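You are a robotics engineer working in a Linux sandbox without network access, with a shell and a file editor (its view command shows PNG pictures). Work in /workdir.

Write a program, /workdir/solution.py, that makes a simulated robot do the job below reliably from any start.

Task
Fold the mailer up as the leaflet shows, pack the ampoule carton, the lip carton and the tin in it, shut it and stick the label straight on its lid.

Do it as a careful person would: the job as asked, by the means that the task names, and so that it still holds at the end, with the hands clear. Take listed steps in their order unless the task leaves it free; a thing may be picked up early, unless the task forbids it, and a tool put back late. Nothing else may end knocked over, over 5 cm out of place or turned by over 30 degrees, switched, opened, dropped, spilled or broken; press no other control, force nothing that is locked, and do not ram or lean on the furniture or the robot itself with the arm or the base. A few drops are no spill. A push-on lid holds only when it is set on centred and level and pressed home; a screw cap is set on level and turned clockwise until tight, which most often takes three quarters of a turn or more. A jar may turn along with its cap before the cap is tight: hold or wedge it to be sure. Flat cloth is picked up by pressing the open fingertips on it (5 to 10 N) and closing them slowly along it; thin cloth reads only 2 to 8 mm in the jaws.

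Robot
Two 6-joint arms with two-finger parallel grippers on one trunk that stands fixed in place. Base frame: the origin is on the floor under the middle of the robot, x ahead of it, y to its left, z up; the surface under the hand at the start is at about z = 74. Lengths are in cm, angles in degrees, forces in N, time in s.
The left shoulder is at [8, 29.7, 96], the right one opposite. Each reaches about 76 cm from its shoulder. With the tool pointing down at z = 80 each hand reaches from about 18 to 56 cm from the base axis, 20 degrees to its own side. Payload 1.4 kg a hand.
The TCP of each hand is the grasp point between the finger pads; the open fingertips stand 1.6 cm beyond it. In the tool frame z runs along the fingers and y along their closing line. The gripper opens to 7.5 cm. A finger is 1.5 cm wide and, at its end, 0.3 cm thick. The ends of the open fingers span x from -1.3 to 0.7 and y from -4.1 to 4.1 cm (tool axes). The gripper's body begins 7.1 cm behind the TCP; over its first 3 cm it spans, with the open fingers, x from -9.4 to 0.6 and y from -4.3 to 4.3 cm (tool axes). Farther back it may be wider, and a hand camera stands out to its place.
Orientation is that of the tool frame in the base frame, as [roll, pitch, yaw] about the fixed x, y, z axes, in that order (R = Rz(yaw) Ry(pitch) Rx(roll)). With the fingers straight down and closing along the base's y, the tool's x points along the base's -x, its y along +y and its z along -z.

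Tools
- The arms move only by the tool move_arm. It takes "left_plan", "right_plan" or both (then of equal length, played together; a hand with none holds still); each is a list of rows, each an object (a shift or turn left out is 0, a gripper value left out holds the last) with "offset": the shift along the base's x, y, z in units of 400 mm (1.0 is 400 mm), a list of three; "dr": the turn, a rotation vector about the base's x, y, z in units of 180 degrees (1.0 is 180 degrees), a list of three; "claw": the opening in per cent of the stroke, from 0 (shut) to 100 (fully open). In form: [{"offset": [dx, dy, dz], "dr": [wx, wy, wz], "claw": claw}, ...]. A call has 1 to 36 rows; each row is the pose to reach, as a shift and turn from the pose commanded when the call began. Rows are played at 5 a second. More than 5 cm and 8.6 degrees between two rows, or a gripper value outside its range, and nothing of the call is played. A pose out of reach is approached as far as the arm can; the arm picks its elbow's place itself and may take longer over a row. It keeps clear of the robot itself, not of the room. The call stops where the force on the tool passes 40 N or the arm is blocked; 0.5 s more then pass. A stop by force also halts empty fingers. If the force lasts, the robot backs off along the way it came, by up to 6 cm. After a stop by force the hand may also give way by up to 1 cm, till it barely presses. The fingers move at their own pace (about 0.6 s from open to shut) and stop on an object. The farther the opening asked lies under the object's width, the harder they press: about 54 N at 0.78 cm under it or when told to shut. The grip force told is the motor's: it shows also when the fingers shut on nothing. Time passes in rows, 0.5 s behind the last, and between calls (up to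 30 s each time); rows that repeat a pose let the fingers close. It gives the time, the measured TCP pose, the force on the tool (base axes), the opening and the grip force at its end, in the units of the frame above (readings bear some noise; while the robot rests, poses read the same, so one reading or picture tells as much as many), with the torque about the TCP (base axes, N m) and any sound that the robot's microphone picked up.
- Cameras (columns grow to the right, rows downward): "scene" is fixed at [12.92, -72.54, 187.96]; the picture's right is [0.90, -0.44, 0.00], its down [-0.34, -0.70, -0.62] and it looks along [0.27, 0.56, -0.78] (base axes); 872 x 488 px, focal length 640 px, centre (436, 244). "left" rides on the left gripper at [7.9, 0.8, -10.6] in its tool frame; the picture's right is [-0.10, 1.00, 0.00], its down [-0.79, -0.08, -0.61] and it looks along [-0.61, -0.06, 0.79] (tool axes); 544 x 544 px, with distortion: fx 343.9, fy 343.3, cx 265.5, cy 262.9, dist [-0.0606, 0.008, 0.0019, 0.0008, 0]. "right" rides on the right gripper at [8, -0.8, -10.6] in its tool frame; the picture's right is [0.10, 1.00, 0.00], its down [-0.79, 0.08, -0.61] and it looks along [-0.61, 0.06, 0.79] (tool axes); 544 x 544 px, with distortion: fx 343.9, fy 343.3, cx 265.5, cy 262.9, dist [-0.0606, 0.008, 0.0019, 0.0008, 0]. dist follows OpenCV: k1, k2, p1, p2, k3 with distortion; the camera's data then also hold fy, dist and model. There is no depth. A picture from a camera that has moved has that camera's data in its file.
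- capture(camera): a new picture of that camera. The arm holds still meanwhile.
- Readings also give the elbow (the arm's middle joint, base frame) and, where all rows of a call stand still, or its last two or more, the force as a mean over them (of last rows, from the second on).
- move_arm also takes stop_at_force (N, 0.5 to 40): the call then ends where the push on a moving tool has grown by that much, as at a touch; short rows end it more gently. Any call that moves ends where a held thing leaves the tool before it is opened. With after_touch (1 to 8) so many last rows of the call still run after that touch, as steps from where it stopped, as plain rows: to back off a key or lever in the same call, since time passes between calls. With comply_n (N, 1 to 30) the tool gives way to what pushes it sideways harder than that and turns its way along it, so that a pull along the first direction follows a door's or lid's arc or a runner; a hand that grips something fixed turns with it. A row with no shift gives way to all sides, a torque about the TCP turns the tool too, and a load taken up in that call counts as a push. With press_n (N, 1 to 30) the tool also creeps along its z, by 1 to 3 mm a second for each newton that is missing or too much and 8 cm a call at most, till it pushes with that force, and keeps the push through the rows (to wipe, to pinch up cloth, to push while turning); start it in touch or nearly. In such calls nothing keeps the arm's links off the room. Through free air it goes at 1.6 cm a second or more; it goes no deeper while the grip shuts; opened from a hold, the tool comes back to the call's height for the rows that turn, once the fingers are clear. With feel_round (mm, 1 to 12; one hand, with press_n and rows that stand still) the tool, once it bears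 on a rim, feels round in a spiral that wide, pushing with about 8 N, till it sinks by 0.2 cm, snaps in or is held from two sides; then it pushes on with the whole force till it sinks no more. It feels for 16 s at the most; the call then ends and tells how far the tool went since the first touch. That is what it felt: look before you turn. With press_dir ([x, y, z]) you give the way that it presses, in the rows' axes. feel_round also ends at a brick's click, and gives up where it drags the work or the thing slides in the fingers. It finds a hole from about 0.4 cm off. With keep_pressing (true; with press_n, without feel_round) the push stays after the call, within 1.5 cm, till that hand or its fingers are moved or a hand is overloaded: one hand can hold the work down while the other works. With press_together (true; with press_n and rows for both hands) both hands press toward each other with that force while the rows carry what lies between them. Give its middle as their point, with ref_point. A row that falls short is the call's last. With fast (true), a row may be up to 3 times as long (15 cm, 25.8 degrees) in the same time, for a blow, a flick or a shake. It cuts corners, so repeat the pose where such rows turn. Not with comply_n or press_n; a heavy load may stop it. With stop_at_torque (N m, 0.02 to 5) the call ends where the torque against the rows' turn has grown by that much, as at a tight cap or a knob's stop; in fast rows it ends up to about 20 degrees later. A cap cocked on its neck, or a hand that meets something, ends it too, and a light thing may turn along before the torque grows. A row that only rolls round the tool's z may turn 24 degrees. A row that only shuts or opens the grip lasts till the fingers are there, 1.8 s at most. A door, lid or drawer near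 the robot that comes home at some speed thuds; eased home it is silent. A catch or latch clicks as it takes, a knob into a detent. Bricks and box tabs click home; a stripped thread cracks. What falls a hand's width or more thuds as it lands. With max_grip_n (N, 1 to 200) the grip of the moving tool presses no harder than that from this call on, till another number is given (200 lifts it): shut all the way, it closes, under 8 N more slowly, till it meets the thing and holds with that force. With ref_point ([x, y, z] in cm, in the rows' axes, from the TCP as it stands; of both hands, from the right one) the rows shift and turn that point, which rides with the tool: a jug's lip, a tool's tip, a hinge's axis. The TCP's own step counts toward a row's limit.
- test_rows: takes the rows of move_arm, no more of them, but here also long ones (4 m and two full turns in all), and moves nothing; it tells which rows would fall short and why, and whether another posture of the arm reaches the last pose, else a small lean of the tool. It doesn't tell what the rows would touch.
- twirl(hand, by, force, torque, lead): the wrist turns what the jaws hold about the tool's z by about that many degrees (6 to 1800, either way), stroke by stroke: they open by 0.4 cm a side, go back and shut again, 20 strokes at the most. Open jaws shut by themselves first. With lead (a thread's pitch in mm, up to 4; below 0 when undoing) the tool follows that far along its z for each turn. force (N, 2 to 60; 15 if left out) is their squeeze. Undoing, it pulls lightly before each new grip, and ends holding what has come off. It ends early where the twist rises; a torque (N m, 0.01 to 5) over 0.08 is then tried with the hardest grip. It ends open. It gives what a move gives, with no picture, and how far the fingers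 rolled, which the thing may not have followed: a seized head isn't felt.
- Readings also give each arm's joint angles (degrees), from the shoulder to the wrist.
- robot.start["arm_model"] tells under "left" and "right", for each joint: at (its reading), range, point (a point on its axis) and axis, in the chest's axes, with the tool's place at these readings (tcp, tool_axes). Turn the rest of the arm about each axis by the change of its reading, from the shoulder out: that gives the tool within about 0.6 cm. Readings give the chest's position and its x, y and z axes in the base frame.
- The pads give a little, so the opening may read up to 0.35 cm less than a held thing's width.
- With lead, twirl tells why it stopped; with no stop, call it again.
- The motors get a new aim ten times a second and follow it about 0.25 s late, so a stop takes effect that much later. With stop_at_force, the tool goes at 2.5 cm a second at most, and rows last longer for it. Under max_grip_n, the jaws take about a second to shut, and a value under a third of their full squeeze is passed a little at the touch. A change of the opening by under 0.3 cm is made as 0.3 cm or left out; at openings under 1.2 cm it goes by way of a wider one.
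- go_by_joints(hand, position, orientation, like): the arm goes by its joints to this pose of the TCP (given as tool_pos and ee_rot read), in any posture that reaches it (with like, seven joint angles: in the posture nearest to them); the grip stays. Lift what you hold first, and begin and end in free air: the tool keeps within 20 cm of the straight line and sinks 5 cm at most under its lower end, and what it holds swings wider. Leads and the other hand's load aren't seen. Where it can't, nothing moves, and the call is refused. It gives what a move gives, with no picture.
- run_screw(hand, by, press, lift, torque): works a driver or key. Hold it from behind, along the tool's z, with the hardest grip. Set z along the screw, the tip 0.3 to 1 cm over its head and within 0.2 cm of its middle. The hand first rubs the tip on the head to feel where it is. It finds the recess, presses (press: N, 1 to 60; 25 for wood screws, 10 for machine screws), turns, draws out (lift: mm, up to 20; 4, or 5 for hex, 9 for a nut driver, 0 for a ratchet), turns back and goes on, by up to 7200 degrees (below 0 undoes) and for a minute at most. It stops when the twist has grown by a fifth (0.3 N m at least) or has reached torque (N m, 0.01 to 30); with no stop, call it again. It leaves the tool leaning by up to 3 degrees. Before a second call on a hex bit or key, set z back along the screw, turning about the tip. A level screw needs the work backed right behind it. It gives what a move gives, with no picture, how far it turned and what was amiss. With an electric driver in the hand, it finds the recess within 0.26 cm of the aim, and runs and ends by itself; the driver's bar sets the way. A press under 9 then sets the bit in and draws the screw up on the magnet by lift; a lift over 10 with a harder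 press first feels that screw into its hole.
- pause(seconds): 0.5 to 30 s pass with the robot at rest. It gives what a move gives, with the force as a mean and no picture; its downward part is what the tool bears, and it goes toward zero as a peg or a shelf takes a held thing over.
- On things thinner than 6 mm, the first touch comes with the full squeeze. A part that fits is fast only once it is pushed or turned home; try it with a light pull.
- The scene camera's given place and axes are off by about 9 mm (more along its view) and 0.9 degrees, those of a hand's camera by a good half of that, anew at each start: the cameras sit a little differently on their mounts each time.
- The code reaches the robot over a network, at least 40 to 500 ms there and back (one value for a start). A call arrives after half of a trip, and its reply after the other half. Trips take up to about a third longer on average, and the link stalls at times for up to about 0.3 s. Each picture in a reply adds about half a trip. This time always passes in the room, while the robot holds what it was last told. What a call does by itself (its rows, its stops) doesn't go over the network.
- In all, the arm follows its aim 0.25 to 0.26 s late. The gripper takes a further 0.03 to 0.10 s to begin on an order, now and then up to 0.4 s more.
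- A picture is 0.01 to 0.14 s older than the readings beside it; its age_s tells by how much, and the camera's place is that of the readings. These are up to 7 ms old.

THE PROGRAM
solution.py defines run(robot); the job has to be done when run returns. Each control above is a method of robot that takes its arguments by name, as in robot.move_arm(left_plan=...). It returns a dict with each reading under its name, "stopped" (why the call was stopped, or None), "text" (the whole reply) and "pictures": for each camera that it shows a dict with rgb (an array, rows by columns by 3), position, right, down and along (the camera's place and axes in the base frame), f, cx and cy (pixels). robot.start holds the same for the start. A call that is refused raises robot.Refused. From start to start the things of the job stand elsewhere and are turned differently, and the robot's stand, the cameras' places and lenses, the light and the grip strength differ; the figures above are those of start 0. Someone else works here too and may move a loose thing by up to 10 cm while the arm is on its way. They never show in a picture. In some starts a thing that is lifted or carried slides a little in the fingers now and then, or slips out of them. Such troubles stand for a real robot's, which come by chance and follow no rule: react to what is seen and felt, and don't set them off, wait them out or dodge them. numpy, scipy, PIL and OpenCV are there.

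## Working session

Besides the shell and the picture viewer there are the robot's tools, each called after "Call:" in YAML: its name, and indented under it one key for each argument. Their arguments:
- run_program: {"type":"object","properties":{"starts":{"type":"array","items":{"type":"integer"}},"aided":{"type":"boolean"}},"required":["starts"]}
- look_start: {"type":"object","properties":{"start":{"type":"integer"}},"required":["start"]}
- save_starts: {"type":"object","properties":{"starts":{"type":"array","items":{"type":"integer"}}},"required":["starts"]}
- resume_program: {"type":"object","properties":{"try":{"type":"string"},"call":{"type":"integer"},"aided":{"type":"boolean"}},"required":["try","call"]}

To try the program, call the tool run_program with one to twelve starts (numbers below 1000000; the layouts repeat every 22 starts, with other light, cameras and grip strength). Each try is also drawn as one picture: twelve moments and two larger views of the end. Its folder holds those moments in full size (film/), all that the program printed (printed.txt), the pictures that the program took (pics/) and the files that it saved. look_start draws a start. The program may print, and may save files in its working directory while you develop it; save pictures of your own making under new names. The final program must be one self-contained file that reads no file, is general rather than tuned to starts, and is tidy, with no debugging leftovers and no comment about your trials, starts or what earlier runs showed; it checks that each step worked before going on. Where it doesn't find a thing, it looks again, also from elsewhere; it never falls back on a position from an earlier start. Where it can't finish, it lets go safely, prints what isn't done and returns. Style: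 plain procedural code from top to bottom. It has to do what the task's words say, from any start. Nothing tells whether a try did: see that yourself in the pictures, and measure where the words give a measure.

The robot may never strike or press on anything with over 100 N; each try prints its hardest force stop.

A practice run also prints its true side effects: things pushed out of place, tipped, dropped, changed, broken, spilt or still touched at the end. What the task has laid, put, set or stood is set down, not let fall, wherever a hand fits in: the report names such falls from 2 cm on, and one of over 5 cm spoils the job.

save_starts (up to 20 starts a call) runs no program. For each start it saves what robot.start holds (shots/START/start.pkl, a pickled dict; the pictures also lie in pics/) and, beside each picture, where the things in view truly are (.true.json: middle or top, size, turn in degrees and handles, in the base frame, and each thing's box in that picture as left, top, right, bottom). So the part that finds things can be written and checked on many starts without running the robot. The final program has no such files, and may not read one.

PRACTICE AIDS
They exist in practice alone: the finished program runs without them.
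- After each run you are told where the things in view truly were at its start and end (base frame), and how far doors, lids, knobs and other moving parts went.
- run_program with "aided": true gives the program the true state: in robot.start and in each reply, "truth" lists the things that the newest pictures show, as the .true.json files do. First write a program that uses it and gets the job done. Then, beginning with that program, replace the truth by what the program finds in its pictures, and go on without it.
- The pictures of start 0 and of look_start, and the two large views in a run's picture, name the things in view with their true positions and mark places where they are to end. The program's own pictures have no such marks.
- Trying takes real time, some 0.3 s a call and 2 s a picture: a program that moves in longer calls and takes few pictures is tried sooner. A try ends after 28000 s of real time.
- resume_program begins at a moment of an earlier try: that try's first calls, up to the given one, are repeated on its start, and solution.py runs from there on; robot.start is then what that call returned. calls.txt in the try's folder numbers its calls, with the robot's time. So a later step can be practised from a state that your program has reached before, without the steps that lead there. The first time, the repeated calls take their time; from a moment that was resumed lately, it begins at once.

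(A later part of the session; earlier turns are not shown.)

```bash
cd /workdir && cat src/10_arm.py src/20_mailer.py
```

```text
"""Folds the mailer, packs the three goods in it, shuts it and sticks the label on its lid.

Lengths are in cm, angles in degrees and forces in N. Places on the mailer are given as
(u, v, z): u along the floor to the right, v toward the lid, z above the table. A hand's
strokes are written as for the right hand, and mirrored in u for the left.
"""
import re
from collections import namedtuple
from itertools import product
from types import SimpleNamespace

import cv2
import numpy as np
from scipy.optimize import least_squares
from scipy.spatial import cKDTree
from scipy.spatial.transform import Rotation

HANDS = ('left', 'right')
OTHER = {'left': 'right', 'right': 'left'}
OUTWARD = {'left': -1, 'right': 1}
TABLE = 74.0
X, Y, Z = np.eye(3)
S = SimpleNamespace()


class Failed(Exception):
    """A step that could not be done."""


# ---------------------------------------------------------------- geometry

def about(axis, degrees):
    return Rotation.from_rotvec(np.multiply.outer(degrees, axis), degrees=True).as_matrix()


def turn_between(a, b):
    """The rotation vector, in degrees, that takes orientation a to b."""
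    return Rotation.from_matrix(b @ np.swapaxes(a, -1, -2)).as_rotvec(degrees=True)


def turned(vector):
    return Rotation.from_rotvec(vector, degrees=True).as_matrix()


def cos_sin(degrees):
    return np.cos(np.radians(degrees)), np.sin(np.radians(degrees))


def wrap(degrees, period=360):
    return (degrees + period / 2) % period - period / 2


def length(vectors):
    return np.linalg.norm(vectors, axis=-1)


# ---------------------------------------------------------------- the arms

LIMITS = np.array([[-148, 173], [-88, 118], [22, 175], [-88, 88], [2, 178], [-118, 118]], float)
STIFFNESS = np.array([80, 80, 80, 10, 10, 10.0])
JOINT_FRICTION = np.array([0.3, 0.9, 0.55, 0.45, 0.4, 0.4])
TOOL_DOWN = np.diag([-1.0, 1.0, -1.0])
FINGERTIP = 1.6
WRIST_TO_TIP = np.array([4.4, 0, 16.63 + FINGERTIP])
FULL_GAP = 7.5
BEAM = (16.3, 88.7)


def row_of_balls(link, first, last, radius, count):
    return [(link, *centre, radius) for centre in np.linspace(first, last, count)]


# Link (upper arm, forearm, wrist, hand), centre in that link's frame and radius.
ARM_BALLS = np.array(
    row_of_balls(0, (0, 0, 13), (0, 0, 26.4), 4.2, 3)
    + row_of_balls(1, (0, 0, 0), (2.3, 0, 6), 5.5, 2)
    + row_of_balls(1, (4, 0, 7), (21, 0, 5), 3.2, 6)
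    + row_of_balls(1, (24.6, 0, 6), (24.6, 0, 6), 4.6, 1)
    + row_of_balls(2, (0.4, 0, 6), (4.5, 0, 2.6), 2.9, 3)
    + row_of_balls(2, (5, 0, 0), (7.2, 0, -1.2), 2.8, 2)
    + row_of_balls(2, (7.5, 0, 1), (7.5, 0, 2.4), 2.6, 2)
    + row_of_balls(3, (-4.4, 0, -19.6), (-4.4, 0, -13.6), 3.0, 3)
    + row_of_balls(3, (-8, -2.9, -10.2), (-0.8, -2.9, -10.2), 1.6, 4)
    + row_of_balls(3, (-8, 2.9, -10.2), (-0.8, 2.9, -10.2), 1.6, 4)
    + row_of_balls(3, (-8, 0, -10.2), (-0.8, 0, -10.2), 1.6, 2)
    + row_of_balls(3, (1, 0, -13.1), (6, 0, -13.1), 1.2, 3)
    + row_of_balls(3, (8.5, 0, -13), (8.5, 0, -13), 2.2, 1))
# A finger as balls: x and z from its tip, and radius.
FINGER_BALLS = np.array([(0, -0.5, 0.5), (-0.4, -2, 0.7), (0, -4, 0.7), (-2.3, -4, 0.7),
                         (-0.2, -6.6, 0.9), (-2.2, -6.6, 0.9), (-4.2, -6.6, 0.9)])

NO_LOAD = np.zeros((0, 4))
# An arm's error: the offsets of its six joints, and a shift and a turn of the fingertips in the base frame.
NO_ERROR = np.zeros(12)

# A waypoint: the middle between the fingertips, the tool's axes, the push and the opening.
Way = namedtuple('Way', 'p R push gap')


def shoulder(hand):
    return np.array([6, -30.0 * OUTWARD[hand], 96])


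def joints_for(hand, p, R):
    """Joint angles for stacks of fingertip poses; an elbow angle of zero marks those out of reach."""
    side = -OUTWARD[hand]
    wrist = p - R @ WRIST_TO_TIP - shoulder(hand)
    azimuth = np.degrees(np.arctan2(wrist[:, 1], wrist[:, 0]))
    pitch, roll, spin = Rotation.from_matrix(about(Z, -azimuth) @ R @ TOOL_DOWN).as_euler('YXZ', degrees=True).T
    out = length(wrist[:, :2]) - 2 + 7.4 * cos_sin(pitch)[1]
    up = wrist[:, 2] + 7.4 * cos_sin(pitch)[0]
    upper, fore = 26.4, np.hypot(24.5, 6)
    cosine = (out ** 2 + up ** 2 - upper ** 2 - fore ** 2) / (2 * upper * fore)
    bend = np.arccos(np.clip(cosine, -1, 1))
    second = np.degrees(np.arctan2(out, up) - np.arctan2(fore * np.sin(bend), upper + fore * np.cos(bend)))
    third = np.degrees(bend + np.arctan2(6, 24.5)) - 100 * np.maximum(cosine - 1, 0)
    return np.column_stack([-side * azimuth, second, third, pitch - second - third + 180, 90 + side * roll, side * spin])


def link_frames(hand, q, error):
    """Origins and axes of the upper arm, the forearm, the wrist and the fingertips."""
    side, q = -OUTWARD[hand], q + error[:6]
    swing = about(Z, -side * q[:, 0])
    upper = swing @ about(Y, q[:, 1])
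    fore = upper @ about(Y, q[:, 2] - 90)
    wrist = fore @ about(Y, q[:, 3] - 90)
    tool = wrist @ about(X, side * (q[:, 4] - 90)) @ about(Z, side * q[:, 5]) @ TOOL_DOWN
    root = shoulder(hand) + error[6:9] + swing @ [2, 0, 0]
    elbow = root + upper @ [0, 0, 26.4]
    joint = elbow + fore @ [24.5, 0, 6] + wrist @ [0, 0, -7.4]
    return np.stack([root, elbow, joint, joint + tool @ WRIST_TO_TIP], 1), np.stack([upper, fore, wrist, turned(error[9:]) @ tool], 1)


def tip_poses(hand, q, error=NO_ERROR):
    origins, axes = link_frames(hand, q, error)
    return origins[:, 3], axes[:, 3]


def joints_of(hand, ways, error=NO_ERROR):
    return joints_for(hand, np.array([w.p for w in ways]) - error[6:9], turned(-error[9:]) @ np.array([w.R for w in ways])) - error[:6]


def as_true(hand, way):
    """Where the fingertips truly are when they read like this."""
    p, R = tip_poses(hand, joints_of(hand, [way]), S.error[hand])
    return way._replace(p=p[0], R=R[0])


def as_read(hand, way):
    p, R = tip_poses(hand, joints_of(hand, [way], S.error[hand]))
    return way._replace(p=p[0], R=R[0])


def yielding(hand, q):
    """By how many degrees each joint gives way to one newton at the fingertips, along each axis."""
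    here = tip_poses(hand, q)[0]
    levers = np.stack([tip_poses(hand, q + nudge)[0] - here for nudge in 0.01 * np.eye(6)], 1) / np.radians(0.01) / 100
    return np.degrees(levers / STIFFNESS[:, None])


def loaded_joints(hand, ways):
    """The joint angles of the waypoints, and those to command so that the soft joints give their push."""
    q, push = joints_of(hand, ways, S.error[hand]), np.array([w.push for w in ways])
    return q, (q + np.einsum('njk,nk->nj', yielding(hand, q), push) if push.any() else q)


def limit_margin(q):
    return min((q - LIMITS[:, 0]).min(), (LIMITS[:, 1] - q).min())


def arm_balls(hand, q, gaps, error):
    """Centres (row, ball, xyz) and radii of the balls that fill the arm, then its fingers, then what they hold."""
    origins, axes = link_frames(hand, q, error)
    link = ARM_BALLS[:, 0].astype(int)
    centres = [origins[:, link] + np.einsum('nbij,bj->nbi', axes[:, link], ARM_BALLS[:, 1:4])]
    for side in (-1, 1):
        across = side * (np.asarray(gaps)[:, None] / 2 + 0.1 - 0.1 * FINGER_BALLS[:, 1])
        local = np.stack(np.broadcast_arrays(FINGER_BALLS[:, 0], across, FINGER_BALLS[:, 1]), -1)
        centres.append(origins[:, 3:] + np.einsum('nij,nbj->nbi', axes[:, 3], local))
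    load = S.load[hand]
    centres.append(origins[:, 3:] + np.einsum('nij,bj->nbi', axes[:, 3], load[:, :3]))
    return np.concatenate(centres, 1), np.r_[ARM_BALLS[:, 4], FINGER_BALLS[:, 2], FINGER_BALLS[:, 2], load[:, 3]]


def between(a, b, share):
    return Way(a.p + share * (b.p - a.p), turned(share * turn_between(a.R, b.R)) @ a.R,
               a.push + share * (b.push - a.push), a.gap + share * (b.gap - a.gap))


def steps_between(a, b, cm, degrees):
    return max(1, int(np.ceil(max(length(b.p - a.p) / cm, length(turn_between(a.R, b.R)) / degrees,
                                  length(b.push - a.push) / 8, abs(b.gap - a.gap) / (1.2 * cm)))))


def filled(plans, cm, degrees):
    """The hands' waypoints with steps between them, in equal number for each hand."""
    dense = {hand: [ways[0]] for hand, ways in plans.items()}
    for k in range(1, len(next(iter(plans.values())))):
        count = max(steps_between(ways[k - 1], ways[k], cm, degrees) for ways in plans.values())
        for hand, ways in plans.items():
            dense[hand] += [between(ways[k - 1], ways[k], (i + 1) / count) for i in range(count)]
    return dense


# ---------------------------------------------------------------- moving

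def reading(hand):
    """The fingertips' pose as the robot reads it."""
    R = Rotation.from_euler('xyz', S.reply[hand + '_ee_rot'], degrees=True).as_matrix()
    return Way(S.reply[hand + '_tool_pos'] + FINGERTIP * R[:, 2], R, np.zeros(3), S.reply[hand + '_finger_gap'])


def felt(hand):
    """The push of the fingertips, from how far the joints lag behind their command."""
    now, sent = joints_of(hand, [reading(hand), S.sent[hand]])
    return np.linalg.lstsq(yielding(hand, now[None])[0], sent - now - S.lead[hand] * JOINT_FRICTION)[0]


def start_from_reading(hand, gap):
    S.sent[hand] = reading(hand)._replace(gap=gap)
    S.aim[hand], S.lead[hand] = as_true(hand, S.sent[hand]), np.zeros(6)


def commands(hand, ways):
    """Poses to command for these waypoints, ahead of them by the load and by the joints' friction."""
    q = loaded_joints(hand, ways)[1]
    if limit_margin(q[1:]) < -3:
        raise Failed(f'the {hand} hand cannot reach a place')
    leads = [S.lead[hand]]
    for step in np.diff(q, axis=0):
        leads.append(np.clip(leads[-1] + step / 0.25, -1, 1))
    S.lead[hand] = leads[-1]
    q = np.clip(q + np.array(leads) * JOINT_FRICTION, LIMITS[:, 0] + 0.5, LIMITS[:, 1] - 0.5)
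    poses = [Way(p, R, np.zeros(3), w.gap) for p, R, w in zip(*tip_poses(hand, q), ways)]
    return [S.sent[hand]] + poses[1:]


def row_for(origin, way):
    shift = way.p - origin.p - FINGERTIP * (way.R[:, 2] - origin.R[:, 2])
    return {'offset': (shift / 40).tolist(), 'dr': (turn_between(origin.R, way.R) / 180).tolist(),
            'claw': float(np.clip(100 * way.gap / FULL_GAP, 0, 100))}


def out_of_reach():
    misses = re.findall(r'short by ([\d.]+) cm and ([\d.]+) degree', S.reply['text'])
    return any(float(cm) > 1.5 or float(degrees) > 8 for cm, degrees in misses)


def move(plans, cm=3.5, degrees=7, settle=1, carrying=False, **options):
    """Takes the hands through their waypoints together. Tells whether they went without a stop.

    Card that slides off a finger also stops a call; unless a thing is being carried, the hands then go on.
    """
    dense = filled({hand: [S.aim[hand], *ways] for hand, ways in plans.items()}, cm, degrees)
    rows = {hand: commands(hand, ways) for hand, ways in dense.items()}
    rows = {hand: ways + ways[-1:] * settle for hand, ways in rows.items()}
    for _ in range(20):
        rows = filled({hand: [S.sent[hand], *ways[1:]] for hand, ways in rows.items()}, 4.6, 8.3)
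        S.reply = S.robot.move_arm(**{hand + '_plan': [row_for(ways[0], w) for w in ways[1:37]]
                                      for hand, ways in rows.items()}, **options)
        stopped = S.reply['stopped'] or ''
        S.clicks += S.reply['text'].count('click')
        if stopped or out_of_reach():
            held, aims = dict(S.sent), dict(S.aim)
            for hand in HANDS if stopped else plans:
                start_from_reading(hand, S.sent[hand].gap)
            if carrying or 'left the tool' not in stopped:
                return False
            S.aim.update(aims)
            rows = {hand: ways[int(re.search(r'row (\d+)', stopped)[1]) - 1:] for hand, ways in rows.items()}
            rows = {hand: rows.get(hand, [held[hand]] * len(rows[next(iter(rows))])) for hand in HANDS}
            continue
        rows = {hand: ways[min(36, len(ways) - 1):] for hand, ways in rows.items()}
        S.sent.update({hand: ways[0] for hand, ways in rows.items()})
        if len(rows[next(iter(rows))]) == 1:
            S.aim.update({hand: ways[-1] for hand, ways in plans.items()})
            return True
    return False


def together(plans, cm=1.2, **options):
    if not move(plans, cm, **options):
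        raise Failed('a hand was stopped on its way')


def stroke(hand, ways, cm=1.2, **options):
    together({hand: ways}, cm, **options)


def grip(hand, gap, force=200, wait=0):
    stroke(hand, [S.aim[hand]._replace(gap=gap)], cm=FULL_GAP, settle=1 + round(5 * wait), max_grip_n=force)


def true_up(hand):
    """In free air a hand rests where it is sent. If it does not, a row was cut short, and the command is put right."""
    p, R = tip_poses(hand, joints_of(hand, [reading(hand)]) + S.lead[hand] * JOINT_FRICTION)
    if length(p[0] - S.sent[hand].p) > 0.6 or length(turn_between(R[0], S.sent[hand].R)) > 2.5:
        S.sent[hand] = S.sent[hand]._replace(p=p[0], R=R[0])
        stroke(hand, [S.aim[hand]])


def shifted(way, shift):
    return way._replace(p=way.p + shift, push=np.zeros(3))


# ---------------------------------------------------------------- the mailer

CARD = 0.3
FLOOR_U, FLOOR_V, WALL = 10.33, 5.65, 6.8
EAR_U, TOP_U, INNER_U, FLAP_U = 10.0, 17.12, 17.8, 24.32
LID_V, TUCK_V, WING_U = 12.45, 23.38, 9.25
EAR = np.array([(EAR_U, 6.03), (15.1, 6.03), (15.1, 10.75), (12.7, 12.1), (EAR_U, 12.2)])
WING = np.array([(WING_U, 12.72), (10.2, 12.85), (11.4, 13.35), (13.05, 14.7), (15.02, 17.3), (15.02, 20.7), (WING_U, 22.85)])
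NOTCH = np.array([(-1.15, 0), (-0.95, 0.55), (-0.55, 0.92), (0, 1.05), (0.55, 0.92), (0.95, 0.55), (1.15, 0)]) - (0, LID_V)
TAB = np.array([(FLAP_U, 1.85), (FLAP_U + 0.25, 2.2), (FLAP_U + 0.25, 3.65), (FLAP_U, 4.0)])

# A panel: the one it hangs on, a point of its hinge, the way it runs from there, and its flat outline.
Panel = namedtuple('Panel', 'parent hinge runs outline')


def rectangle(u0, u1, v0, v1):
    return np.array([(u0, v0), (u1, v0), (u1, v1), (u0, v1)])


def blank_panels():
    panels = {
        'floor': Panel(None, (0, 0), Y, rectangle(-FLOOR_U, FLOOR_U, -FLOOR_V, FLOOR_V)),
        'front wall': Panel('floor', (0, -FLOOR_V), -Y, np.vstack([rectangle(EAR_U, -EAR_U, -FLOOR_V, -LID_V)[[3, 0, 1, 2]], NOTCH])),
        'back wall': Panel('floor', (0, FLOOR_V), Y, rectangle(-EAR_U, EAR_U, FLOOR_V, LID_V)),
        'lid': Panel('back wall', (0, LID_V), Y, rectangle(-WING_U, WING_U, LID_V, TUCK_V)),
        'tuck flap': Panel('lid', (0, TUCK_V), Y, np.array([(-8.75, TUCK_V), (8.75, TUCK_V), (8.75, 27.5), (8.2, 28.9),
                                                           (6.8, 29.5), (-6.8, 29.5), (-8.2, 28.9), (-8.75, 27.5)]))}
    for side, s in OUTWARD.items():
        for name, parent, hinge, outline in (
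                ('front ear', 'front wall', EAR_U, EAR * (1, -1)),
                ('back ear', 'back wall', EAR_U, EAR),
                ('wing', 'lid', WING_U, WING),
                ('outer wall', 'floor', FLOOR_U, rectangle(FLOOR_U, TOP_U, -FLOOR_V, FLOOR_V)),
                ('wall top', side + ' outer wall', TOP_U, rectangle(TOP_U, INNER_U, -5.35, 5.35)),
                ('inner wall', side + ' wall top', INNER_U,
                 np.array([(INNER_U, -5.3), (FLAP_U, -5), *TAB[::-1] * (1, -1), *TAB, (FLAP_U, 5), (INNER_U, 5.3)]))):
            panels[f'{side} {name}'] = Panel(parent, (s * hinge, 0), s * X, outline * (s, 1))
    return panels


PANELS = blank_panels()
SLOTS = [rectangle(9.42, 9.88, 1.77, 4.12) * signs for signs in product((-1, 1), (-1, 1))]


def panel_frames(folds):
    """For each panel the turn and shift that take its flat outline to its place on the mailer."""
    frames = {None: (np.eye(3), CARD / 2 * Z)}
    for name, panel in PANELS.items():
        R, t = frames[panel.parent]
        fold, hinge = about(np.cross(panel.runs, Z), folds.get(name, 0.0)), np.array([*panel.hinge, 0])
        frames[name] = R @ fold, t + R @ (hinge - fold @ hinge)
    return frames


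def grid_in(outline, step):
    low, high = outline.min(0), outline.max(0)
    axes = [np.linspace(a, b, int(np.ceil((b - a) / step)) + 1) for a, b in zip(low, high)]
    contour = outline.astype(np.float32)
    return np.array([p for p in product(*axes) if cv2.pointPolygonTest(contour, p, True) > -0.2])


def along_outline(outline, step):
    return np.vstack([np.linspace(a, b, int(np.ceil(length(b - a) / step)), endpoint=False)
                      for a, b in zip(outline, np.roll(outline, -1, 0))])


PANEL_POINTS = {name: grid_in(panel.outline, 1.3) for name, panel in PANELS.items()}
BLANK_OUTLINE = np.pad(np.vstack([along_outline(panel.outline, 3) for panel in PANELS.values()]), ((0, 0), (0, 1)))


def placed(pose, points):
    """Points of a thing's own frame in the base frame, for its pose (x, y, yaw) on the table."""
    return np.asarray(points) @ about(Z, pose[2]).T + (pose[0], pose[1], TABLE)


def mailer_points(folds, without=()):
    frames = panel_frames(folds)
    return placed(S.mailer, np.vstack([points @ frames[name][0][:, :2].T + frames[name][1]
                                       for name, points in PANEL_POINTS.items() if name not in without]))


def edge_height(name):
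    R, t = panel_frames(S.folds)[name]
    return (PANEL_POINTS[name] @ R[:, :2].T + t)[:, 2].max()


def tool(lean=0, forward=0, yaw=0, spin=0):
    """Tool axes on the mailer. At zero the fingers point down and close along u, with the camera in front.

    The hand leans out to its own side and the fingers point forward; a spin of 90 puts the camera outside.
    """
    return about(Z, -yaw) @ about(Y, lean) @ about(X, forward) @ about(Z, spin + 90) @ TOOL_DOWN


def at(hand, place, R, gap=0.0, push=(0, 0, 0), finger=None, pose=None):
    """A waypoint on the mailer, mirrored for the left hand.

    With finger (a direction), it is the tip of the finger on that side that comes to the place.
    """
    place = np.array(place, float)
    if finger is not None:
        place -= np.sign(R[:, 1] @ finger) * gap / 2 * R[:, 1]
    pose = S.mailer if pose is None else pose
    to_base = about(Z, pose[2]) @ np.diag([OUTWARD[hand], 1, 1])
    return Way(placed(pose, np.zeros(3)) + to_base @ place, to_base @ R @ np.diag([1, OUTWARD[hand], 1]), to_base @ np.array(push, float), gap)


def dip(R):
    """How far the lowest corner of the shut fingers lies under the middle of their tips."""
    return 0.5 * abs(R[2, 0]) + 0.3 * abs(R[2, 1])


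def tip_on_mailer(hand):
    offset = as_true(hand, reading(hand)).p - placed(S.mailer, np.zeros(3))
    return offset @ about(Z, S.mailer[2]) * (OUTWARD[hand], 1, 1)


# ---------------------------------------------------------------- choosing postures and routes

CLUTTER_TOP, FEEDER_TOP = 1.5, 7.5
SIZES = {'feeder': (12, 11.8), 'label': (8, 11)}


def obstacles(without=(), sweeps=()):
    """Points of all that stands on the table, with the mailer also in the given further states of folding."""
    clouds = [mailer_points({**S.folds, **folds}, without) for folds in ({}, *sweeps)]
    for name, (width, depth) in SIZES.items():
        if name in S.places and name not in without:
            top = grid_in(rectangle(-width / 2, width / 2, -depth / 2, depth / 2), 1.5)
            clouds += [placed(S.places[name], np.c_[top, np.full(len(top), z)]) for z in np.arange(FEEDER_TOP + 0.3, 4, -1.5)]
    if 'clutter' not in without:
        clouds.append(S.clutter + CLUTTER_TOP * Z)
    points = np.vstack([*clouds, shoulder('left') - 50 * X])
    return cKDTree(points[points[:, 2] > TABLE + 0.9])


def swept(hand, ways):
    """The balls that the arm fills along these waypoints, as it stands and as it is commanded."""
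    dense = filled({hand: list(ways)}, 3, 10)[hand]
    q, commanded = loaded_joints(hand, dense)
    gaps, strain = [w.gap for w in dense], length((commanded - q)[:, 3:] * (1.4, 1, 0.5)).max()
    centres, radii = arm_balls(hand, q, gaps, S.error[hand])
    q, centres = np.vstack([q, commanded]), np.vstack([centres, arm_balls(hand, commanded, gaps, NO_ERROR)[0]])
    trees = {radius: cKDTree(centres[:, radii == radius].reshape(-1, 3)) for radius in np.unique(radii)}
    return SimpleNamespace(q=q, centres=centres, radii=radii, real=len(dense), strain=strain, trees=trees)


def room_for(arm, cloud, other):
    """For each step, the least room between an arm and the other arm, the robot's beam, the table and the things on it."""
    centres = arm.centres[:arm.real]
    rooms = [(cloud.query(centres, distance_upper_bound=9)[0] - arm.radii).min(1),
             (centres[..., 2] - TABLE - arm.radii)[:, :len(ARM_BALLS)].min(1)]
    ahead, above = arm.centres[:, 5:, 0] - BEAM[0], arm.centres[:, 5:, 2] - BEAM[1]
    rooms.append((np.hypot(np.maximum(ahead, 0), np.maximum(above, 0)) - arm.radii[5:]).min(1))
    for radius, tree in other.trees.items() if other else ():
        rooms.append((tree.query(arm.centres, distance_upper_bound=radius + 10)[0] - arm.radii).min(1) - radius - 1)
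    return np.concatenate(rooms).reshape(-1, arm.real).min(0)


def trouble(hand, ways, cloud, other):
    """A cost that grows as the waypoints near the joints' limits, a stretched arm, a strained wrist or a collision."""
    arm = swept(hand, ways)
    margin = limit_margin(arm.q)
    if margin < 1:
        return 1000 - margin
    room = room_for(arm, cloud, other).min()
    return (max(7 - margin, 0) + 0.1 * max(55 - arm.q[:, 2].min(), 0) + 0.3 * max(arm.strain - 9, 0) + 5 * max(arm.strain - 16, 0)
            + 4 * max(1.5 - room, 0) + 30 * max(0.3 - room, 0))


def standing(hand):
    return swept(hand, [S.aim[hand]])


def choose(hand, make, cloud, other, **choices):
    """The arguments for make whose waypoints are the least trouble. Of each choice the first is liked best."""
    ranked = sorted(product(*(enumerate(values) for values in choices.values())), key=lambda c: sum(k for k, _ in c))
    best, least = None, np.inf
    for combination in ranked:
        cost = 0.5 * sum(k for k, _ in combination)
        if cost >= least:
            break
        arguments = dict(zip(choices, (value for _, value in combination)))
        cost += trouble(hand, make(**arguments), cloud, other)
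        if cost < least:
            best, least = arguments, cost
    if least >= 1000:
        raise Failed(f'the {hand} hand finds no posture for its work')
    return best


def by_joints(hand, nodes):
    """Waypoints that lead from node to node evenly in all joints."""
    q = joints_of(hand, nodes, S.error[hand])
    ways = []
    for k, node in enumerate(nodes[1:]):
        if 0 in (k, len(nodes) - 2 - k) and length(node.p - nodes[k].p) == 0:
            continue
        count = steps_between(nodes[k], node, 3, 6)
        inner = tip_poses(hand, np.linspace(q[k], q[k + 1], count + 1), S.error[hand])
        gaps = np.linspace(nodes[k].gap, node.gap, count + 1)
        ways += [Way(p, R, np.zeros(3), gap) for p, R, gap in zip(*inner, gaps)][1:-1] + [node]
    return ways


def parked(hand, gap):
    return Way(np.array([31, -27.0 * OUTWARD[hand], TABLE + 20]), TOOL_DOWN, np.zeros(3), gap)


def travel(hand, goal, **options):
    """Goes through free air by the most direct route that keeps clear."""
    here = shifted(S.aim[hand], 0)
    cloud, other, out = obstacles(), standing(OTHER[hand]), -OUTWARD[hand] * Y
    detours = [0 * Z, 5 * Z, 5 * out + 2 * Z, 3 * Z - 6 * X, 11 * Z, 7 * out + 3 * Z - 8 * X, 9 * Z - 7 * X, 12 * out + 6 * Z - 4 * X]
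    best, least = None, np.inf
    for first, last in sorted(product(detours, detours), key=lambda pair: length(np.array(pair)).sum()):
        cost = 0.15 * (length(first) + length(last))
        if cost >= least:
            break
        ways = by_joints(hand, [here, shifted(here, first), shifted(goal, last), goal])
        arm = swept(hand, [here, *ways])
        if limit_margin(arm.q) > -2:
            room = room_for(arm, cloud, other)
            cost += (np.maximum(3 - room, 0) ** 2).sum() + 30 * max(0.5 - room.min(), 0) + max(3 - limit_margin(arm.q), 0)
            if cost < least:
                best, least = ways, cost
    if best is None:
        raise Failed(f'the {hand} hand finds no way to its work')
    stroke(hand, best, cm=4, degrees=8, **options)
    true_up(hand)


def park(hand):
    travel(hand, parked(hand, S.aim[hand].gap))


def arrive(goals):
    """Brings both hands to their goals, the one first that the other is less in the way of."""
    cloud = obstacles()
    costs = {hand: trouble(hand, [goal], cloud, standing(OTHER[hand])) for hand, goal in goals.items()}
    order = sorted(goals, key=costs.get)
    if costs[order[0]] > 6:
        park(order[1])
    for hand in order:
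        travel(hand, goals[hand])
```

```bash
cd /workdir && cat src/30_vision.py src/35_look.py
```

```text
# ---------------------------------------------------------------- pictures

# The table's colour, as the logarithms of red and of blue over green.
WOOD = np.array([0.15, -0.37])
FINGER_END = np.array([(-1.2, 0, -0.95), (-0.6, 0, 0), (0.5, 0, 0), (0.5, 0.3, 0), (0.5, 0.62, -1.3)])


def smoothed(image, sigma):
    return cv2.GaussianBlur(image, (0, 0), sigma)


def disc(radius):
    return cv2.getStructuringElement(cv2.MORPH_ELLIPSE, (2 * radius + 1,) * 2)


def view_of(hand, data):
    """A hand camera's picture without distortion, with its pixels sorted by colour."""
    given, wanted = (np.array([[data['f'], 0, data['cx']], [0, fy, data['cy']], [0, 0, 1]]) for fy in (data['fy'], data['f']))
    rgb = smoothed(cv2.undistort(data['rgb'], given, np.array(data['dist']), None, wanted).astype(np.float32), 1.2) + 2
    view = SimpleNamespace(hand=hand, rgb=rgb, bright=rgb.max(2), f=data['f'], centre=np.array([data['cx'], data['cy']]),
                           read={side: reading(side) for side in HANDS}, given=np.array(data['position']),
                           given_axes=Rotation.from_matrix(np.column_stack([data['right'], data['down'], data['along']])).as_matrix())
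    lit, chroma = view.bright > 35, np.log(rgb[..., ::2] / rgb[..., 1:2])
    wood = (view.bright > 55) & (length(chroma - WOOD) < 0.2)
    if wood.mean() > 0.1:
        S.cast[hand] = np.median(chroma[wood], 0) - WOOD
    warm, cool = (chroma - S.cast[hand]).transpose(2, 0, 1)
    view.colours = {'card': lit & (warm + cool > 0.15) & (warm > 0.17) & (warm < 0.85),
                    'wood': (view.bright > 45) & (warm + cool < -0.07) & (cool < -0.2) & (warm > 0.05),
                    'white': (view.bright > 90) & (abs(warm) < 0.17) & (abs(cool + 0.04) < 0.18),
                    'ampoule carton': lit & (cool - warm > 0.3) & (cool > 0.12),
                    'lip carton': lit & (warm > 0.65) & (cool > -0.15),
                    'tin': lit & (warm < -0.12) & (cool < -0.2)}
    place_camera(view)
    add_card_marks(view)
    return view


def place_camera(view):
    """Corrects the camera's given place by all that is known of the arm's error."""
    read = view.read[view.hand]
    view.tips = as_true(view.hand, read)
    turn = view.tips.R @ read.R.T
    view.eye = view.tips.p + turn @ (view.given - read.p) + view.tips.R @ S.mount[view.hand], turn @ view.given_axes


def eye_of(view, error):
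    """The camera's place and axes if the fingertips are shifted and turned by this much more."""
    turn = turned(error[3:6])
    return view.tips.p + error[:3] + turn @ (view.eye[0] - view.tips.p), turn @ view.eye[1]


def rays_of(view, eye, pixels):
    return np.c_[(pixels - view.centre) / view.f, np.ones(len(pixels))] @ eye[1].T


def projected(view, eye, points):
    """Pixels and depths."""
    local = (points - eye[0]) @ eye[1]
    return view.centre + view.f * local[:, :2] / np.maximum(local[:, 2:], 0.5), local[:, 2]


def on_level(view, pixels, height):
    rays = rays_of(view, view.eye, pixels)
    return view.eye[0] + rays * (TABLE + height - view.eye[0][2]) / np.minimum(rays[:, 2:], -0.02)


def in_sight(view, pixels):
    """Which of these pixels lie in the picture and surely do not show the robot."""
    rays = rays_of(view, view.eye, pixels)
    rays /= length(rays)[:, None]
    clear = ((pixels > 3) & (pixels < np.array(view.bright.shape[::-1]) - 4)).all(1)
    for hand, read in view.read.items():
        centres, radii = arm_balls(hand, joints_of(hand, [read]), [read.gap], S.error[hand])
        centres, radii = centres[0] - view.eye[0], radii + (0.55 if hand == view.hand else 1.2)
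        apart = length(centres) > radii + 0.3
        clear &= (rays @ centres[apart].T < np.sqrt(length(centres[apart]) ** 2 - radii[apart] ** 2)).all(1)
    return clear


def at_pixels(image, pixels):
    columns, rows = np.clip(np.round(pixels).astype(int), 0, np.array(image.shape[1::-1]) - 1).T
    return image[rows, columns]


def mount_error(view):
    """How far a hand's camera sits from its given place, in tool axes, from the outline of the open fingertips."""
    tips, eye = view.tips, view.eye
    points, normals = [], []
    for side in (-1, 1):
        corners = tips.p + (FINGER_END * (1, side, 1) + side * tips.gap / 2 * Y) @ tips.R.T
        pixels = projected(view, eye, corners)[0]
        for k in range(len(corners) - 1):
            normal = (pixels[k + 1] - pixels[k])[::-1] * (1, -1)
            points += [*np.linspace(corners[k], corners[k + 1], 8)[1:-1]]
            normals += [normal / length(normal) * np.sign(normal @ (pixels[k] - pixels.mean(0)))] * 6
    shade, best = np.log(view.bright), np.zeros(3)
    for step in (0.09, 0.02):
        shifts = best + step * np.array([*product(range(-14, 15), range(-14, 15), range(-16, 17, 2))]) @ eye[1].T
        pixels = projected(view, eye, (points - shifts[:, None]).reshape(-1, 3))[0].reshape(len(shifts), -1, 2)
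        outer, inner = (cv2.remap(shade, np.float32(pixels + side * np.array(normals)), None, cv2.INTER_LINEAR) for side in (2, -2))
        contrast = np.minimum((np.exp(outer - inner) - 1) / (np.exp(outer - inner) + 1), 0.9)
        best, found = shifts[contrast.mean(1).argmax()], contrast[contrast.mean(1).argmax()]
    return S.mount[view.hand] + best @ tips.R if np.percentile(found, 15) > 0.15 else None


def without_print(view):
    """The card in a picture, without the small patches of its colour that lie on white, as on the leaflet."""
    card = view.colours['card']
    count, labels = cv2.connectedComponents(card.astype(np.uint8))
    around = cv2.dilate(labels.astype(np.float32), disc(5)).astype(int)
    area, white, wood = (np.bincount(around[mask], minlength=count) for mask in (card, view.colours['white'], view.colours['wood']))
    return card & ((white <= wood) | (area > 0.3 * area.max()))[labels]


def add_card_marks(view):
    """Adds the card's edges (pixels and outward normals) and a grid of pixels that show card or bare table."""
    pink = smoothed(view.rgb @ np.float32([1, -2, 1]), 0.8)
    scale = 125 / np.maximum(cv2.dilate(pink, disc(4)), 14)
    slopes = [cv2.Sobel(pink, cv2.CV_32F, *order) * scale for order in ((1, 0), (0, 1))]
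    pixels = np.argwhere(cv2.Canny(*(slope.astype(np.int16) for slope in slopes), 60, 110, L2gradient=True))[::2, ::-1].astype(float)
    normals = -np.column_stack([at_pixels(slope, pixels) for slope in slopes])
    normals /= length(normals)[:, None]
    card = without_print(view)
    keep = at_pixels(card, pixels - 2 * normals) & at_pixels(card, pixels - 4 * normals) & in_sight(view, pixels)
    pixels, normals = pixels[keep], normals[keep]
    both = at_pixels(card, pixels + 3 * normals) & at_pixels(card, pixels + 6 * normals)
    view.edges, view.normals = np.vstack([pixels, pixels[both]]), np.vstack([normals, -normals[both]])
    grid = np.mgrid[4:card.shape[1]:8, 4:card.shape[0]:8].reshape(2, -1).T.astype(float)
    grid = grid[(at_pixels(card, grid) | at_pixels(view.colours['wood'], grid)) & in_sight(view, grid)]
    view.grid, view.on_card = grid, at_pixels(card, grid)


# ---------------------------------------------------------------- fitting the mailer to a picture

NAMES = list(PANELS)
CELL, CORNER = 0.05, np.array([-26, -14])


def flat_map():
    """The flat blank as a map that holds the number of the panel at each place, or -1."""
    image = np.full((900, 1040), -1, np.int16)
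    for number, outline in [*enumerate(panel.outline for panel in PANELS.values()), *((-1, slot) for slot in SLOTS)]:
        cv2.fillPoly(image, [np.round(8 * (outline - CORNER) / CELL).astype(np.int32)], number, shift=3)
    return image


FLAT_MAP = flat_map()


def panel_at(points):
    return at_pixels(FLAT_MAP, (points - CORNER) / CELL)


def rim_samples():
    """Points round the panels: panel, place, direction along the rim, and the panel beyond if it is a hinge."""
    rows = []
    for outline in [panel.outline for panel in PANELS.values()] + SLOTS:
        for a, b in zip(outline, np.roll(outline, -1, 0)):
            count = int(np.ceil(length(b - a) / 0.3))
            points = a + np.outer((np.arange(count) + 0.5) / count, b - a)
            for along in ((b - a) / length(b - a), (a - b) / length(b - a)):
                left = 0.09 * np.array([-along[1], along[0]])
                rows += [(inside, *p, *along, beyond) for p, inside, beyond in zip(points, panel_at(points + left), panel_at(points - left))
                         if inside >= 0 and inside != beyond]
    rows = np.unique(np.round(rows, 3), axis=0)
    return SimpleNamespace(panel=rows[:, 0].astype(int), place=rows[:, 1:3], along=rows[:, 3:5], beyond=rows[:, 5].astype(int))


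def hangs_on(name, root):
    return name == root or name is not None and hangs_on(PANELS[name].parent, root)


RIM = rim_samples()
CARRIED_BY = np.array([[hangs_on(name, root) for root in NAMES[1:]] for name in NAMES])
HINGES = np.array([[(*panel.hinge, 0), np.cross(panel.runs, Z)] for panel in PANELS.values()])


def posed(state, origin):
    """The panels' axes and origins, and the camera's place in each panel's frame. A state is the camera's error, the pose and the folds."""
    frames = panel_frames(dict(zip(NAMES[1:], state[9:])))
    axes = about(Z, state[8]) @ np.array([frames[name][0] for name in NAMES])
    origins = placed(state[6:9], [frames[name][1] for name in NAMES])
    return axes, origins, np.einsum('pij,pi->pj', axes, origin - origins)


def first_hit(axes, seen_from, rays):
    """After how many of its lengths each ray meets the card."""
    local = rays @ axes
    rise = np.where(abs(local[..., 2]) < 1e-6, 1e-6, local[..., 2])
    reach = (np.sign(seen_from[:, 2:]) * CARD / 2 - seen_from[:, 2:]) / rise
    met = panel_at((seen_from[:, None, :2] + reach[..., None] * local[..., :2]).reshape(-1, 2)).reshape(reach.shape)
    return np.where((met == np.arange(len(NAMES))[:, None]) & (reach > 0), reach, np.inf).min(0)


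def visible_rim(view, state):
    """The edges that the camera should see: pixels, outward normals, and how far they move outward with the state."""
    eye = eye_of(view, state)
    axes, origins, seen_from = posed(state, eye[0])
    face = np.sign(seen_from[:, 2])
    points = np.einsum('nij,nj->ni', axes[RIM.panel], np.c_[RIM.place, face[RIM.panel] * CARD / 2]) + origins[RIM.panel]
    pixels, depth = projected(view, eye, points)
    fold = state[8 + np.maximum(RIM.panel, RIM.beyond)]
    keep = (RIM.beyond < 0) | (abs(fold) > 25) & ((face[RIM.panel] * fold < 0) | (face[RIM.beyond] * fold < 0))
    keep &= (depth > 1.5) & (abs(pixels - view.centre) < 1.15 * view.centre).all(1)
    keep[keep] = first_hit(axes, seen_from, points[keep] - eye[0]) > 1 - 0.4 / depth[keep]
    points, pixels, depth, panel = points[keep], pixels[keep], depth[keep], RIM.panel[keep]
    outward = face[panel, None] * np.cross(np.einsum('nij,nj->ni', axes[panel, :, :2], RIM.along[keep]), eye[0] - points)
    normals = outward @ eye[1][:, :2]
    slope = outward * (view.f / depth / length(normals))[:, None]

    def turning(pivots):
        return np.radians(np.cross(points - pivots, slope))
    hinge_points, hinge_axes = np.einsum('pij,pkj->kpi', axes, HINGES)[:, 1:]
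    folding = np.einsum('pni,pi->np', turning((hinge_points + origins[1:])[:, None]), hinge_axes) * CARRIED_BY[panel]
    moves = np.c_[-slope, -turning(view.tips.p + state[:3]), slope[:, :2], turning(origins[0])[:, 2], folding]
    return pixels, normals / length(normals)[:, None], moves


def matched(view, state, scale):
    """For each edge in the picture: how far it lies outside its partner on the model, its weight, and the partner's moves."""
    pixels, normals, moves = visible_rim(view, state)
    if len(pixels) == 0 or len(view.edges) == 0:
        return np.zeros(0), np.zeros(0), np.zeros((0, len(state)))
    reach = 2.5 * scale + 6
    distance, partner = cKDTree(np.c_[pixels, reach * normals]).query(np.c_[view.edges, reach * view.normals])
    misses = ((view.edges - pixels[partner]) * normals[partner]).sum(1)
    return misses, 1 / (1 + (misses / scale) ** 2 + (distance / reach) ** 4) ** 2, moves[partner]


def stray_share(view, state):
    """The card that is seen outside the model and the table that is seen inside it, as a share of the card seen."""
    eye = eye_of(view, state)
    axes, _, seen_from = posed(state, eye[0])
    covered = np.isfinite(first_hit(axes, seen_from, rays_of(view, eye, view.grid)))
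    return (covered != view.on_card).sum() / max(view.on_card.sum(), 1)


def fitted(view, start, doubt, scales=(32, 32, 22, 16, 11, 8, 6, 4, 3, 2, 2)):
    """Moves the model's edges onto the picture's, from coarse to fine. Doubts are covariances."""
    state, held = start.copy(), np.linalg.inv(doubt)
    for scale in scales:
        misses, weights, moves = matched(view, state, scale)
        pull = moves.T * weights / (3 * scale) ** 2
        information = pull @ moves + held
        state += np.linalg.solve(information, pull @ misses + held @ (start - state))
    share, stray = weights.sum() / max(len(weights), 60), stray_share(view, state)
    return SimpleNamespace(state=state, doubt=np.linalg.inv(information), share=share, stray=stray, merit=share - stray)


# ---------------------------------------------------------------- following the mailer

# What is estimated together: the errors of both arms and the mailer's pose. S.doubt is its covariance.
PARTS = {'left': slice(0, 12), 'right': slice(12, 24), 'mailer': slice(24, 27)}
ARM_SPREAD = np.array([0.8, 0.8, 1.2, 3.5, 2, 3.5, 1.1, 0.8, 0.5, 0.6, 0.7, 0.4])
POSTURE_SPREAD = np.array([0.1, 0.1, 0.1, 0.22, 0.22, 0.22, 0, 0, 0])
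STILL, NUDGED, MOVED = (0.12, 0.12, 0.3), (1, 1, 4), (8, 8, 25)


def picture(hand):
    return view_of(hand, S.robot.capture(camera=hand)['pictures'][hand])


def bearing(view):
    """How the fingertips' error and the mailer's pose depend on what is estimated."""
    q = joints_of(view.hand, [view.read[view.hand]])
    p, R = tip_poses(view.hand, q + 0.01 * np.eye(6), S.error[view.hand])
    slopes = np.zeros((9, len(S.doubt)))
    slopes[:6, PARTS[view.hand]] = np.c_[np.c_[p - view.tips.p, turn_between(view.tips.R, R)].T / 0.01, np.eye(6)]
    slopes[6:, PARTS['mailer']] = np.eye(3)
    return slopes


def best_fit(view, poses, guesses, spread):
    """Fits the mailer from each of these poses, and then from each guess at a fold."""
    place_camera(view)
    fit = SimpleNamespace(view=view, slopes=bearing(view), all_doubt=S.doubt + np.diag(np.r_[np.zeros(24), spread] ** 2))
    fit.prior = fit.slopes @ fit.all_doubt @ fit.slopes.T + np.diag(POSTURE_SPREAD ** 2)
    doubt = np.diag(np.r_[np.zeros(9), [14 if name in guesses else 3 for name in NAMES[1:]]] ** 2)
    doubt[:9, :9] = fit.prior

    def tried(pose, folds, **options):
        result = fitted(view, np.r_[np.zeros(6), pose, [folds[name] for name in NAMES[1:]]], doubt, **options)
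        return result.merit, pose, folds, result
    folds = {**S.folds, **{name: angles[0] for name, angles in guesses.items()}}
    if len(poses) > 3:
        rough = sorted((tried(pose, folds, scales=(45, 32, 22, 14, 9)) for pose in poses), key=lambda t: -t[0])
        poses = [result.state[6:9] for *_, result in rough[:3]]
    best = max((tried(pose, folds) for pose in poses), key=lambda t: t[0])
    for name, angles in guesses.items():
        rival = max([best] + [tried(best[1], {**best[2], name: angle}) for angle in angles[1:]], key=lambda t: t[0])
        best = rival if rival[0] > best[0] + 0.012 else best
    vars(fit).update(vars(best[3]), pose=best[1], guessed=list(guesses))
    return fit


def learn(fit):
    """Takes a fit over into the estimates, if it explains its picture."""
    if fit.share < 0.3 or fit.stray > 0.2:
        return False
    gain = fit.all_doubt @ fit.slopes.T @ np.linalg.inv(fit.prior)
    change = gain @ (fit.state[:9] - np.r_[np.zeros(6), fit.pose])
    S.doubt = fit.all_doubt - gain @ (fit.prior - fit.doubt[:9, :9]) @ gain.T
    S.mailer = np.r_[fit.state[6:8], wrap(fit.state[8] + 90) - 90]
    for hand in HANDS:
        aim = as_read(hand, S.aim[hand])
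        S.error[hand] = S.error[hand] + change[PARTS[hand]]
        S.aim[hand] = as_true(hand, aim)
    for name, angle, variance in zip(NAMES[1:], fit.state[9:], np.diag(fit.doubt)[9:]):
        if name in fit.guessed or variance < 2:
            S.folds[name] = angle
    place_camera(fit.view)
    return True


def look(hand, guesses=None, spread=NUDGED):
    """Takes a picture and brings the mailer's pose and folds up to date.

    Guesses are angles that folds may have; the first holds unless the picture speaks for another.
    """
    view = picture(hand)
    if not learn(best_fit(view, [S.mailer], guesses or {}, spread)):
        raise Failed('the mailer is not as expected')
    return view


# ---------------------------------------------------------------- finding the other things

# Length, width and height, in the order of packing.
GOODS = {'ampoule carton': (11.5, 5.2, 1.6), 'lip carton': (8.5, 4.6, 1.6), 'tin': (5.6, 5.6, 1.7)}
TRAY_FLOOR = 0.4
LABEL_HALF = np.array([3.0, 4.0])


def block(long, wide, low, high):
    return np.array([*product((-long / 2, long / 2), (-wide / 2, wide / 2), (low, high))])


def outlines(view, mask, least=150):
    """For each patch of a mask, largest first: its pixels' middle and those points of its outline that are its own."""
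    mask = cv2.morphologyEx(mask.astype(np.uint8), cv2.MORPH_OPEN, disc(1))
    contours = cv2.findContours(cv2.morphologyEx(mask, cv2.MORPH_CLOSE, disc(4)), cv2.RETR_EXTERNAL, cv2.CHAIN_APPROX_NONE)[0]
    patches = [c[:, 0].astype(float) for c in sorted(contours, key=cv2.contourArea, reverse=True) if cv2.contourArea(c) > least]
    return [(points.mean(0), points[in_sight(view, points)]) for points in patches]


def outside_by(view, corners, pixels):
    """How many pixels each of these lies outside the outline of a convex body."""
    shown = projected(view, view.eye, corners)[0]
    hull = shown[cv2.convexHull(np.float32(shown), returnPoints=False)[:, 0]]
    normals = (np.roll(hull, -1, 0) - hull)[:, ::-1] * (1, -1)
    normals /= np.maximum(length(normals), 1e-9)[:, None]
    return (pixels @ normals.T - (hull * normals).sum(1)).max(1) + 0.5


def fitted_body(view, corners, middle, pixels):
    """The pose on the table of a convex body with this outline, and the share of a whole outline that bears it out."""
    place = on_level(view, middle[None], corners[:, 2].max())[0]

    def misses(pose):
        return outside_by(view, placed(pose, corners), pixels)
    fits = [least_squares(misses, (*place[:2], yaw), x_scale=(1, 1, 10), loss='soft_l1', max_nfev=20) for yaw in (0, 45, 90, 135)]
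    pose = least_squares(misses, min(fits, key=lambda fit: fit.cost).x, x_scale=(1, 1, 10), loss='cauchy', max_nfev=20).x
    whole = cv2.arcLength(cv2.convexHull(np.float32(projected(view, view.eye, placed(pose, corners))[0])), True)
    return pose, ((abs(misses(pose)) < 2.2).sum() - (misses(pose) > 5).sum()) / (0.9 * whole)


def find_label(views):
    """The label is a white rectangle at the feeder's height, with the dark feeder behind it."""
    found = [(0.45, None)]
    for view in views:
        for middle, pixels in outlines(view, view.colours['white'], 600)[:8]:
            if len(pixels) > 60:
                pose, share = fitted_body(view, block(*2 * LABEL_HALF, FEEDER_TOP - 0.01, FEEDER_TOP), middle, pixels)
                for pose in (pose, pose + (0, 0, 180)):
                    behind = projected(view, view.eye, placed(pose, [(u, 7.5, FEEDER_TOP) for u in (-4, -2, 0, 2, 4)]))[0]
                    if np.median(at_pixels(view.bright, behind)) < 0.5 * np.median(view.bright[view.colours['white']]):
                        found.append((share, pose))
    pose = max(found, key=lambda pair: pair[0])[1]
    if pose is not None:
        S.places.update(label=pose, feeder=np.r_[placed(pose, (0, 4.3, 0))[:2], pose[2]])
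    return pose is not None


def body_of(name, level):
    long, wide, high = GOODS[name]
    if long > wide:
        return block(long, wide, level, level + high)
    return np.array([(*np.multiply(cos_sin(angle), wide / 2), z) for angle in range(0, 360, 15) for z in (level, level + high)])


def find_good(views, name, level=TRAY_FLOOR):
    """The pose of one of the goods, told by its colour, or None."""
    found = [fitted_body(view, body_of(name, level), middle, pixels)
             for view in views for middle, pixels in outlines(view, view.colours[name])[:2] if len(pixels) > 30]
    return max([(None, 0.4), *found], key=lambda pair: pair[1])[0]


# ---------------------------------------------------------------- looking over the table

# The table as a grid of square centimetres.
TABLE_CELLS = np.stack(np.meshgrid(np.arange(10, 100), np.arange(-70, 70), [TABLE]), -1)[:, :, 0]
# Where the hands look from: place of the right hand, and its lean, forward tilt, yaw and spin.
LOOKOUTS = [((33, -33, 26), (0, 6, 0, 0)), ((32, -15, 26), (15, 5, 10, 0)), ((36, -15, 22), (15, 0, 0, 90))]
FURTHER_LOOKOUTS = [((36, -46, 26), (0, 12, 0, 0)), ((36, -22, 30), (-15, 22, 0, 0))]


def map_table(views):
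    """Finds the table's front edge, the places where something stands on it, and the room round them."""
    cells = TABLE_CELLS.reshape(-1, 3)
    free, taken = np.zeros((2, len(cells)))
    for view in views:
        pixels, depth = projected(view, view.eye, cells)
        seen = in_sight(view, pixels) & (depth > 5)
        axes, _, seen_from = posed(np.r_[np.zeros(6), S.mailer, [S.folds[name] for name in NAMES[1:]]], view.eye[0])
        hidden = np.isfinite(first_hit(axes, seen_from, cells - view.eye[0]))
        wood = at_pixels(view.colours['wood'], pixels)
        free += seen & wood
        taken += seen & ~wood & ~hidden
    free, taken = (image.reshape(TABLE_CELLS.shape[:2]) for image in (free, taken))
    ahead = TABLE_CELLS[0, :, 0]
    bare = (free > 0.3 * taken)[25:-25].sum(0) > 0.5 * (free + taken > 0)[25:-25].sum(0)
    S.edge = ahead[bare.argmax()]
    clutter = cv2.morphologyEx(np.uint8((taken > 4 * free) & (ahead > S.edge + 1)), cv2.MORPH_OPEN, np.ones((3, 3), np.uint8))
    S.clutter = TABLE_CELLS[clutter > 0]
    S.room = cv2.distanceTransform(1 - clutter, cv2.DIST_L2, 5) - cv2.distanceTransform(clutter, cv2.DIST_L2, 5) - 0.5 + clutter


def room_at(points):
    return at_pixels(S.room, points[:, :2] - TABLE_CELLS[0, 0, :2])


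def search_poses(view):
    """Poses round the middle of the card in a picture, in all turns."""
    height = mailer_points(S.folds)[:, 2].mean() - TABLE
    points = on_level(view, view.grid[view.on_card], height)
    middle = np.average(points, 0, length(points - view.eye[0]) ** 3)
    own = (mailer_points(S.folds).mean(0) - placed(S.mailer, np.zeros(3))) @ about(Z, S.mailer[2])
    return [np.r_[(middle - about(Z, yaw) @ own)[:2], yaw] for yaw in range(0, 360, 15)]


def look_from(lookouts):
    views = []
    for (x, y, z), posture in lookouts:
        arrive({hand: at(hand, (-y, x, z), tool(*posture), FULL_GAP, pose=(0, 0, -90)) for hand in HANDS})
        views += [picture(hand) for hand in HANDS]
    return views


def find_mailer(views, unsure=()):
    """Searches these views for the mailer, and for the angles of the folds that are unsure. Tells whether it was found."""
    found = False
    for view in sorted(views, key=lambda view: -len(view.edges)):
        place_camera(view)
        if len(view.edges) > 150:
            guesses = {name: (S.folds[name], *range(-30 if 'ear' in name else 0, 121, 30)) for name in unsure}
            fit = best_fit(view, [S.mailer], guesses, STILL if found else MOVED)
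            if not found and fit.merit < 0.55:
                fit = max(fit, best_fit(view, search_poses(view), guesses, MOVED), key=lambda fit: fit.merit)
            found |= learn(fit)
    return found


def survey(unsure=()):
    """Looks over the table from several places. This also tells how far the hands and their cameras are off."""
    views = []
    for lookouts in (LOOKOUTS, FURTHER_LOOKOUTS):
        views += look_from(lookouts)
        for hand in HANDS:
            errors = [error for error in (mount_error(view) for view in views if view.hand == hand) if error is not None]
            S.mount[hand] = np.median(errors, 0) if errors else S.mount[hand]
        found = find_mailer(views, unsure)
        for view in views:
            place_camera(view)
        if found and (not S.label_there or find_label([view for view in views if view.hand == 'right'])):
            map_table(views)
            return views
    raise Failed('the label is not to be seen' if found else 'the mailer is not to be seen')
```

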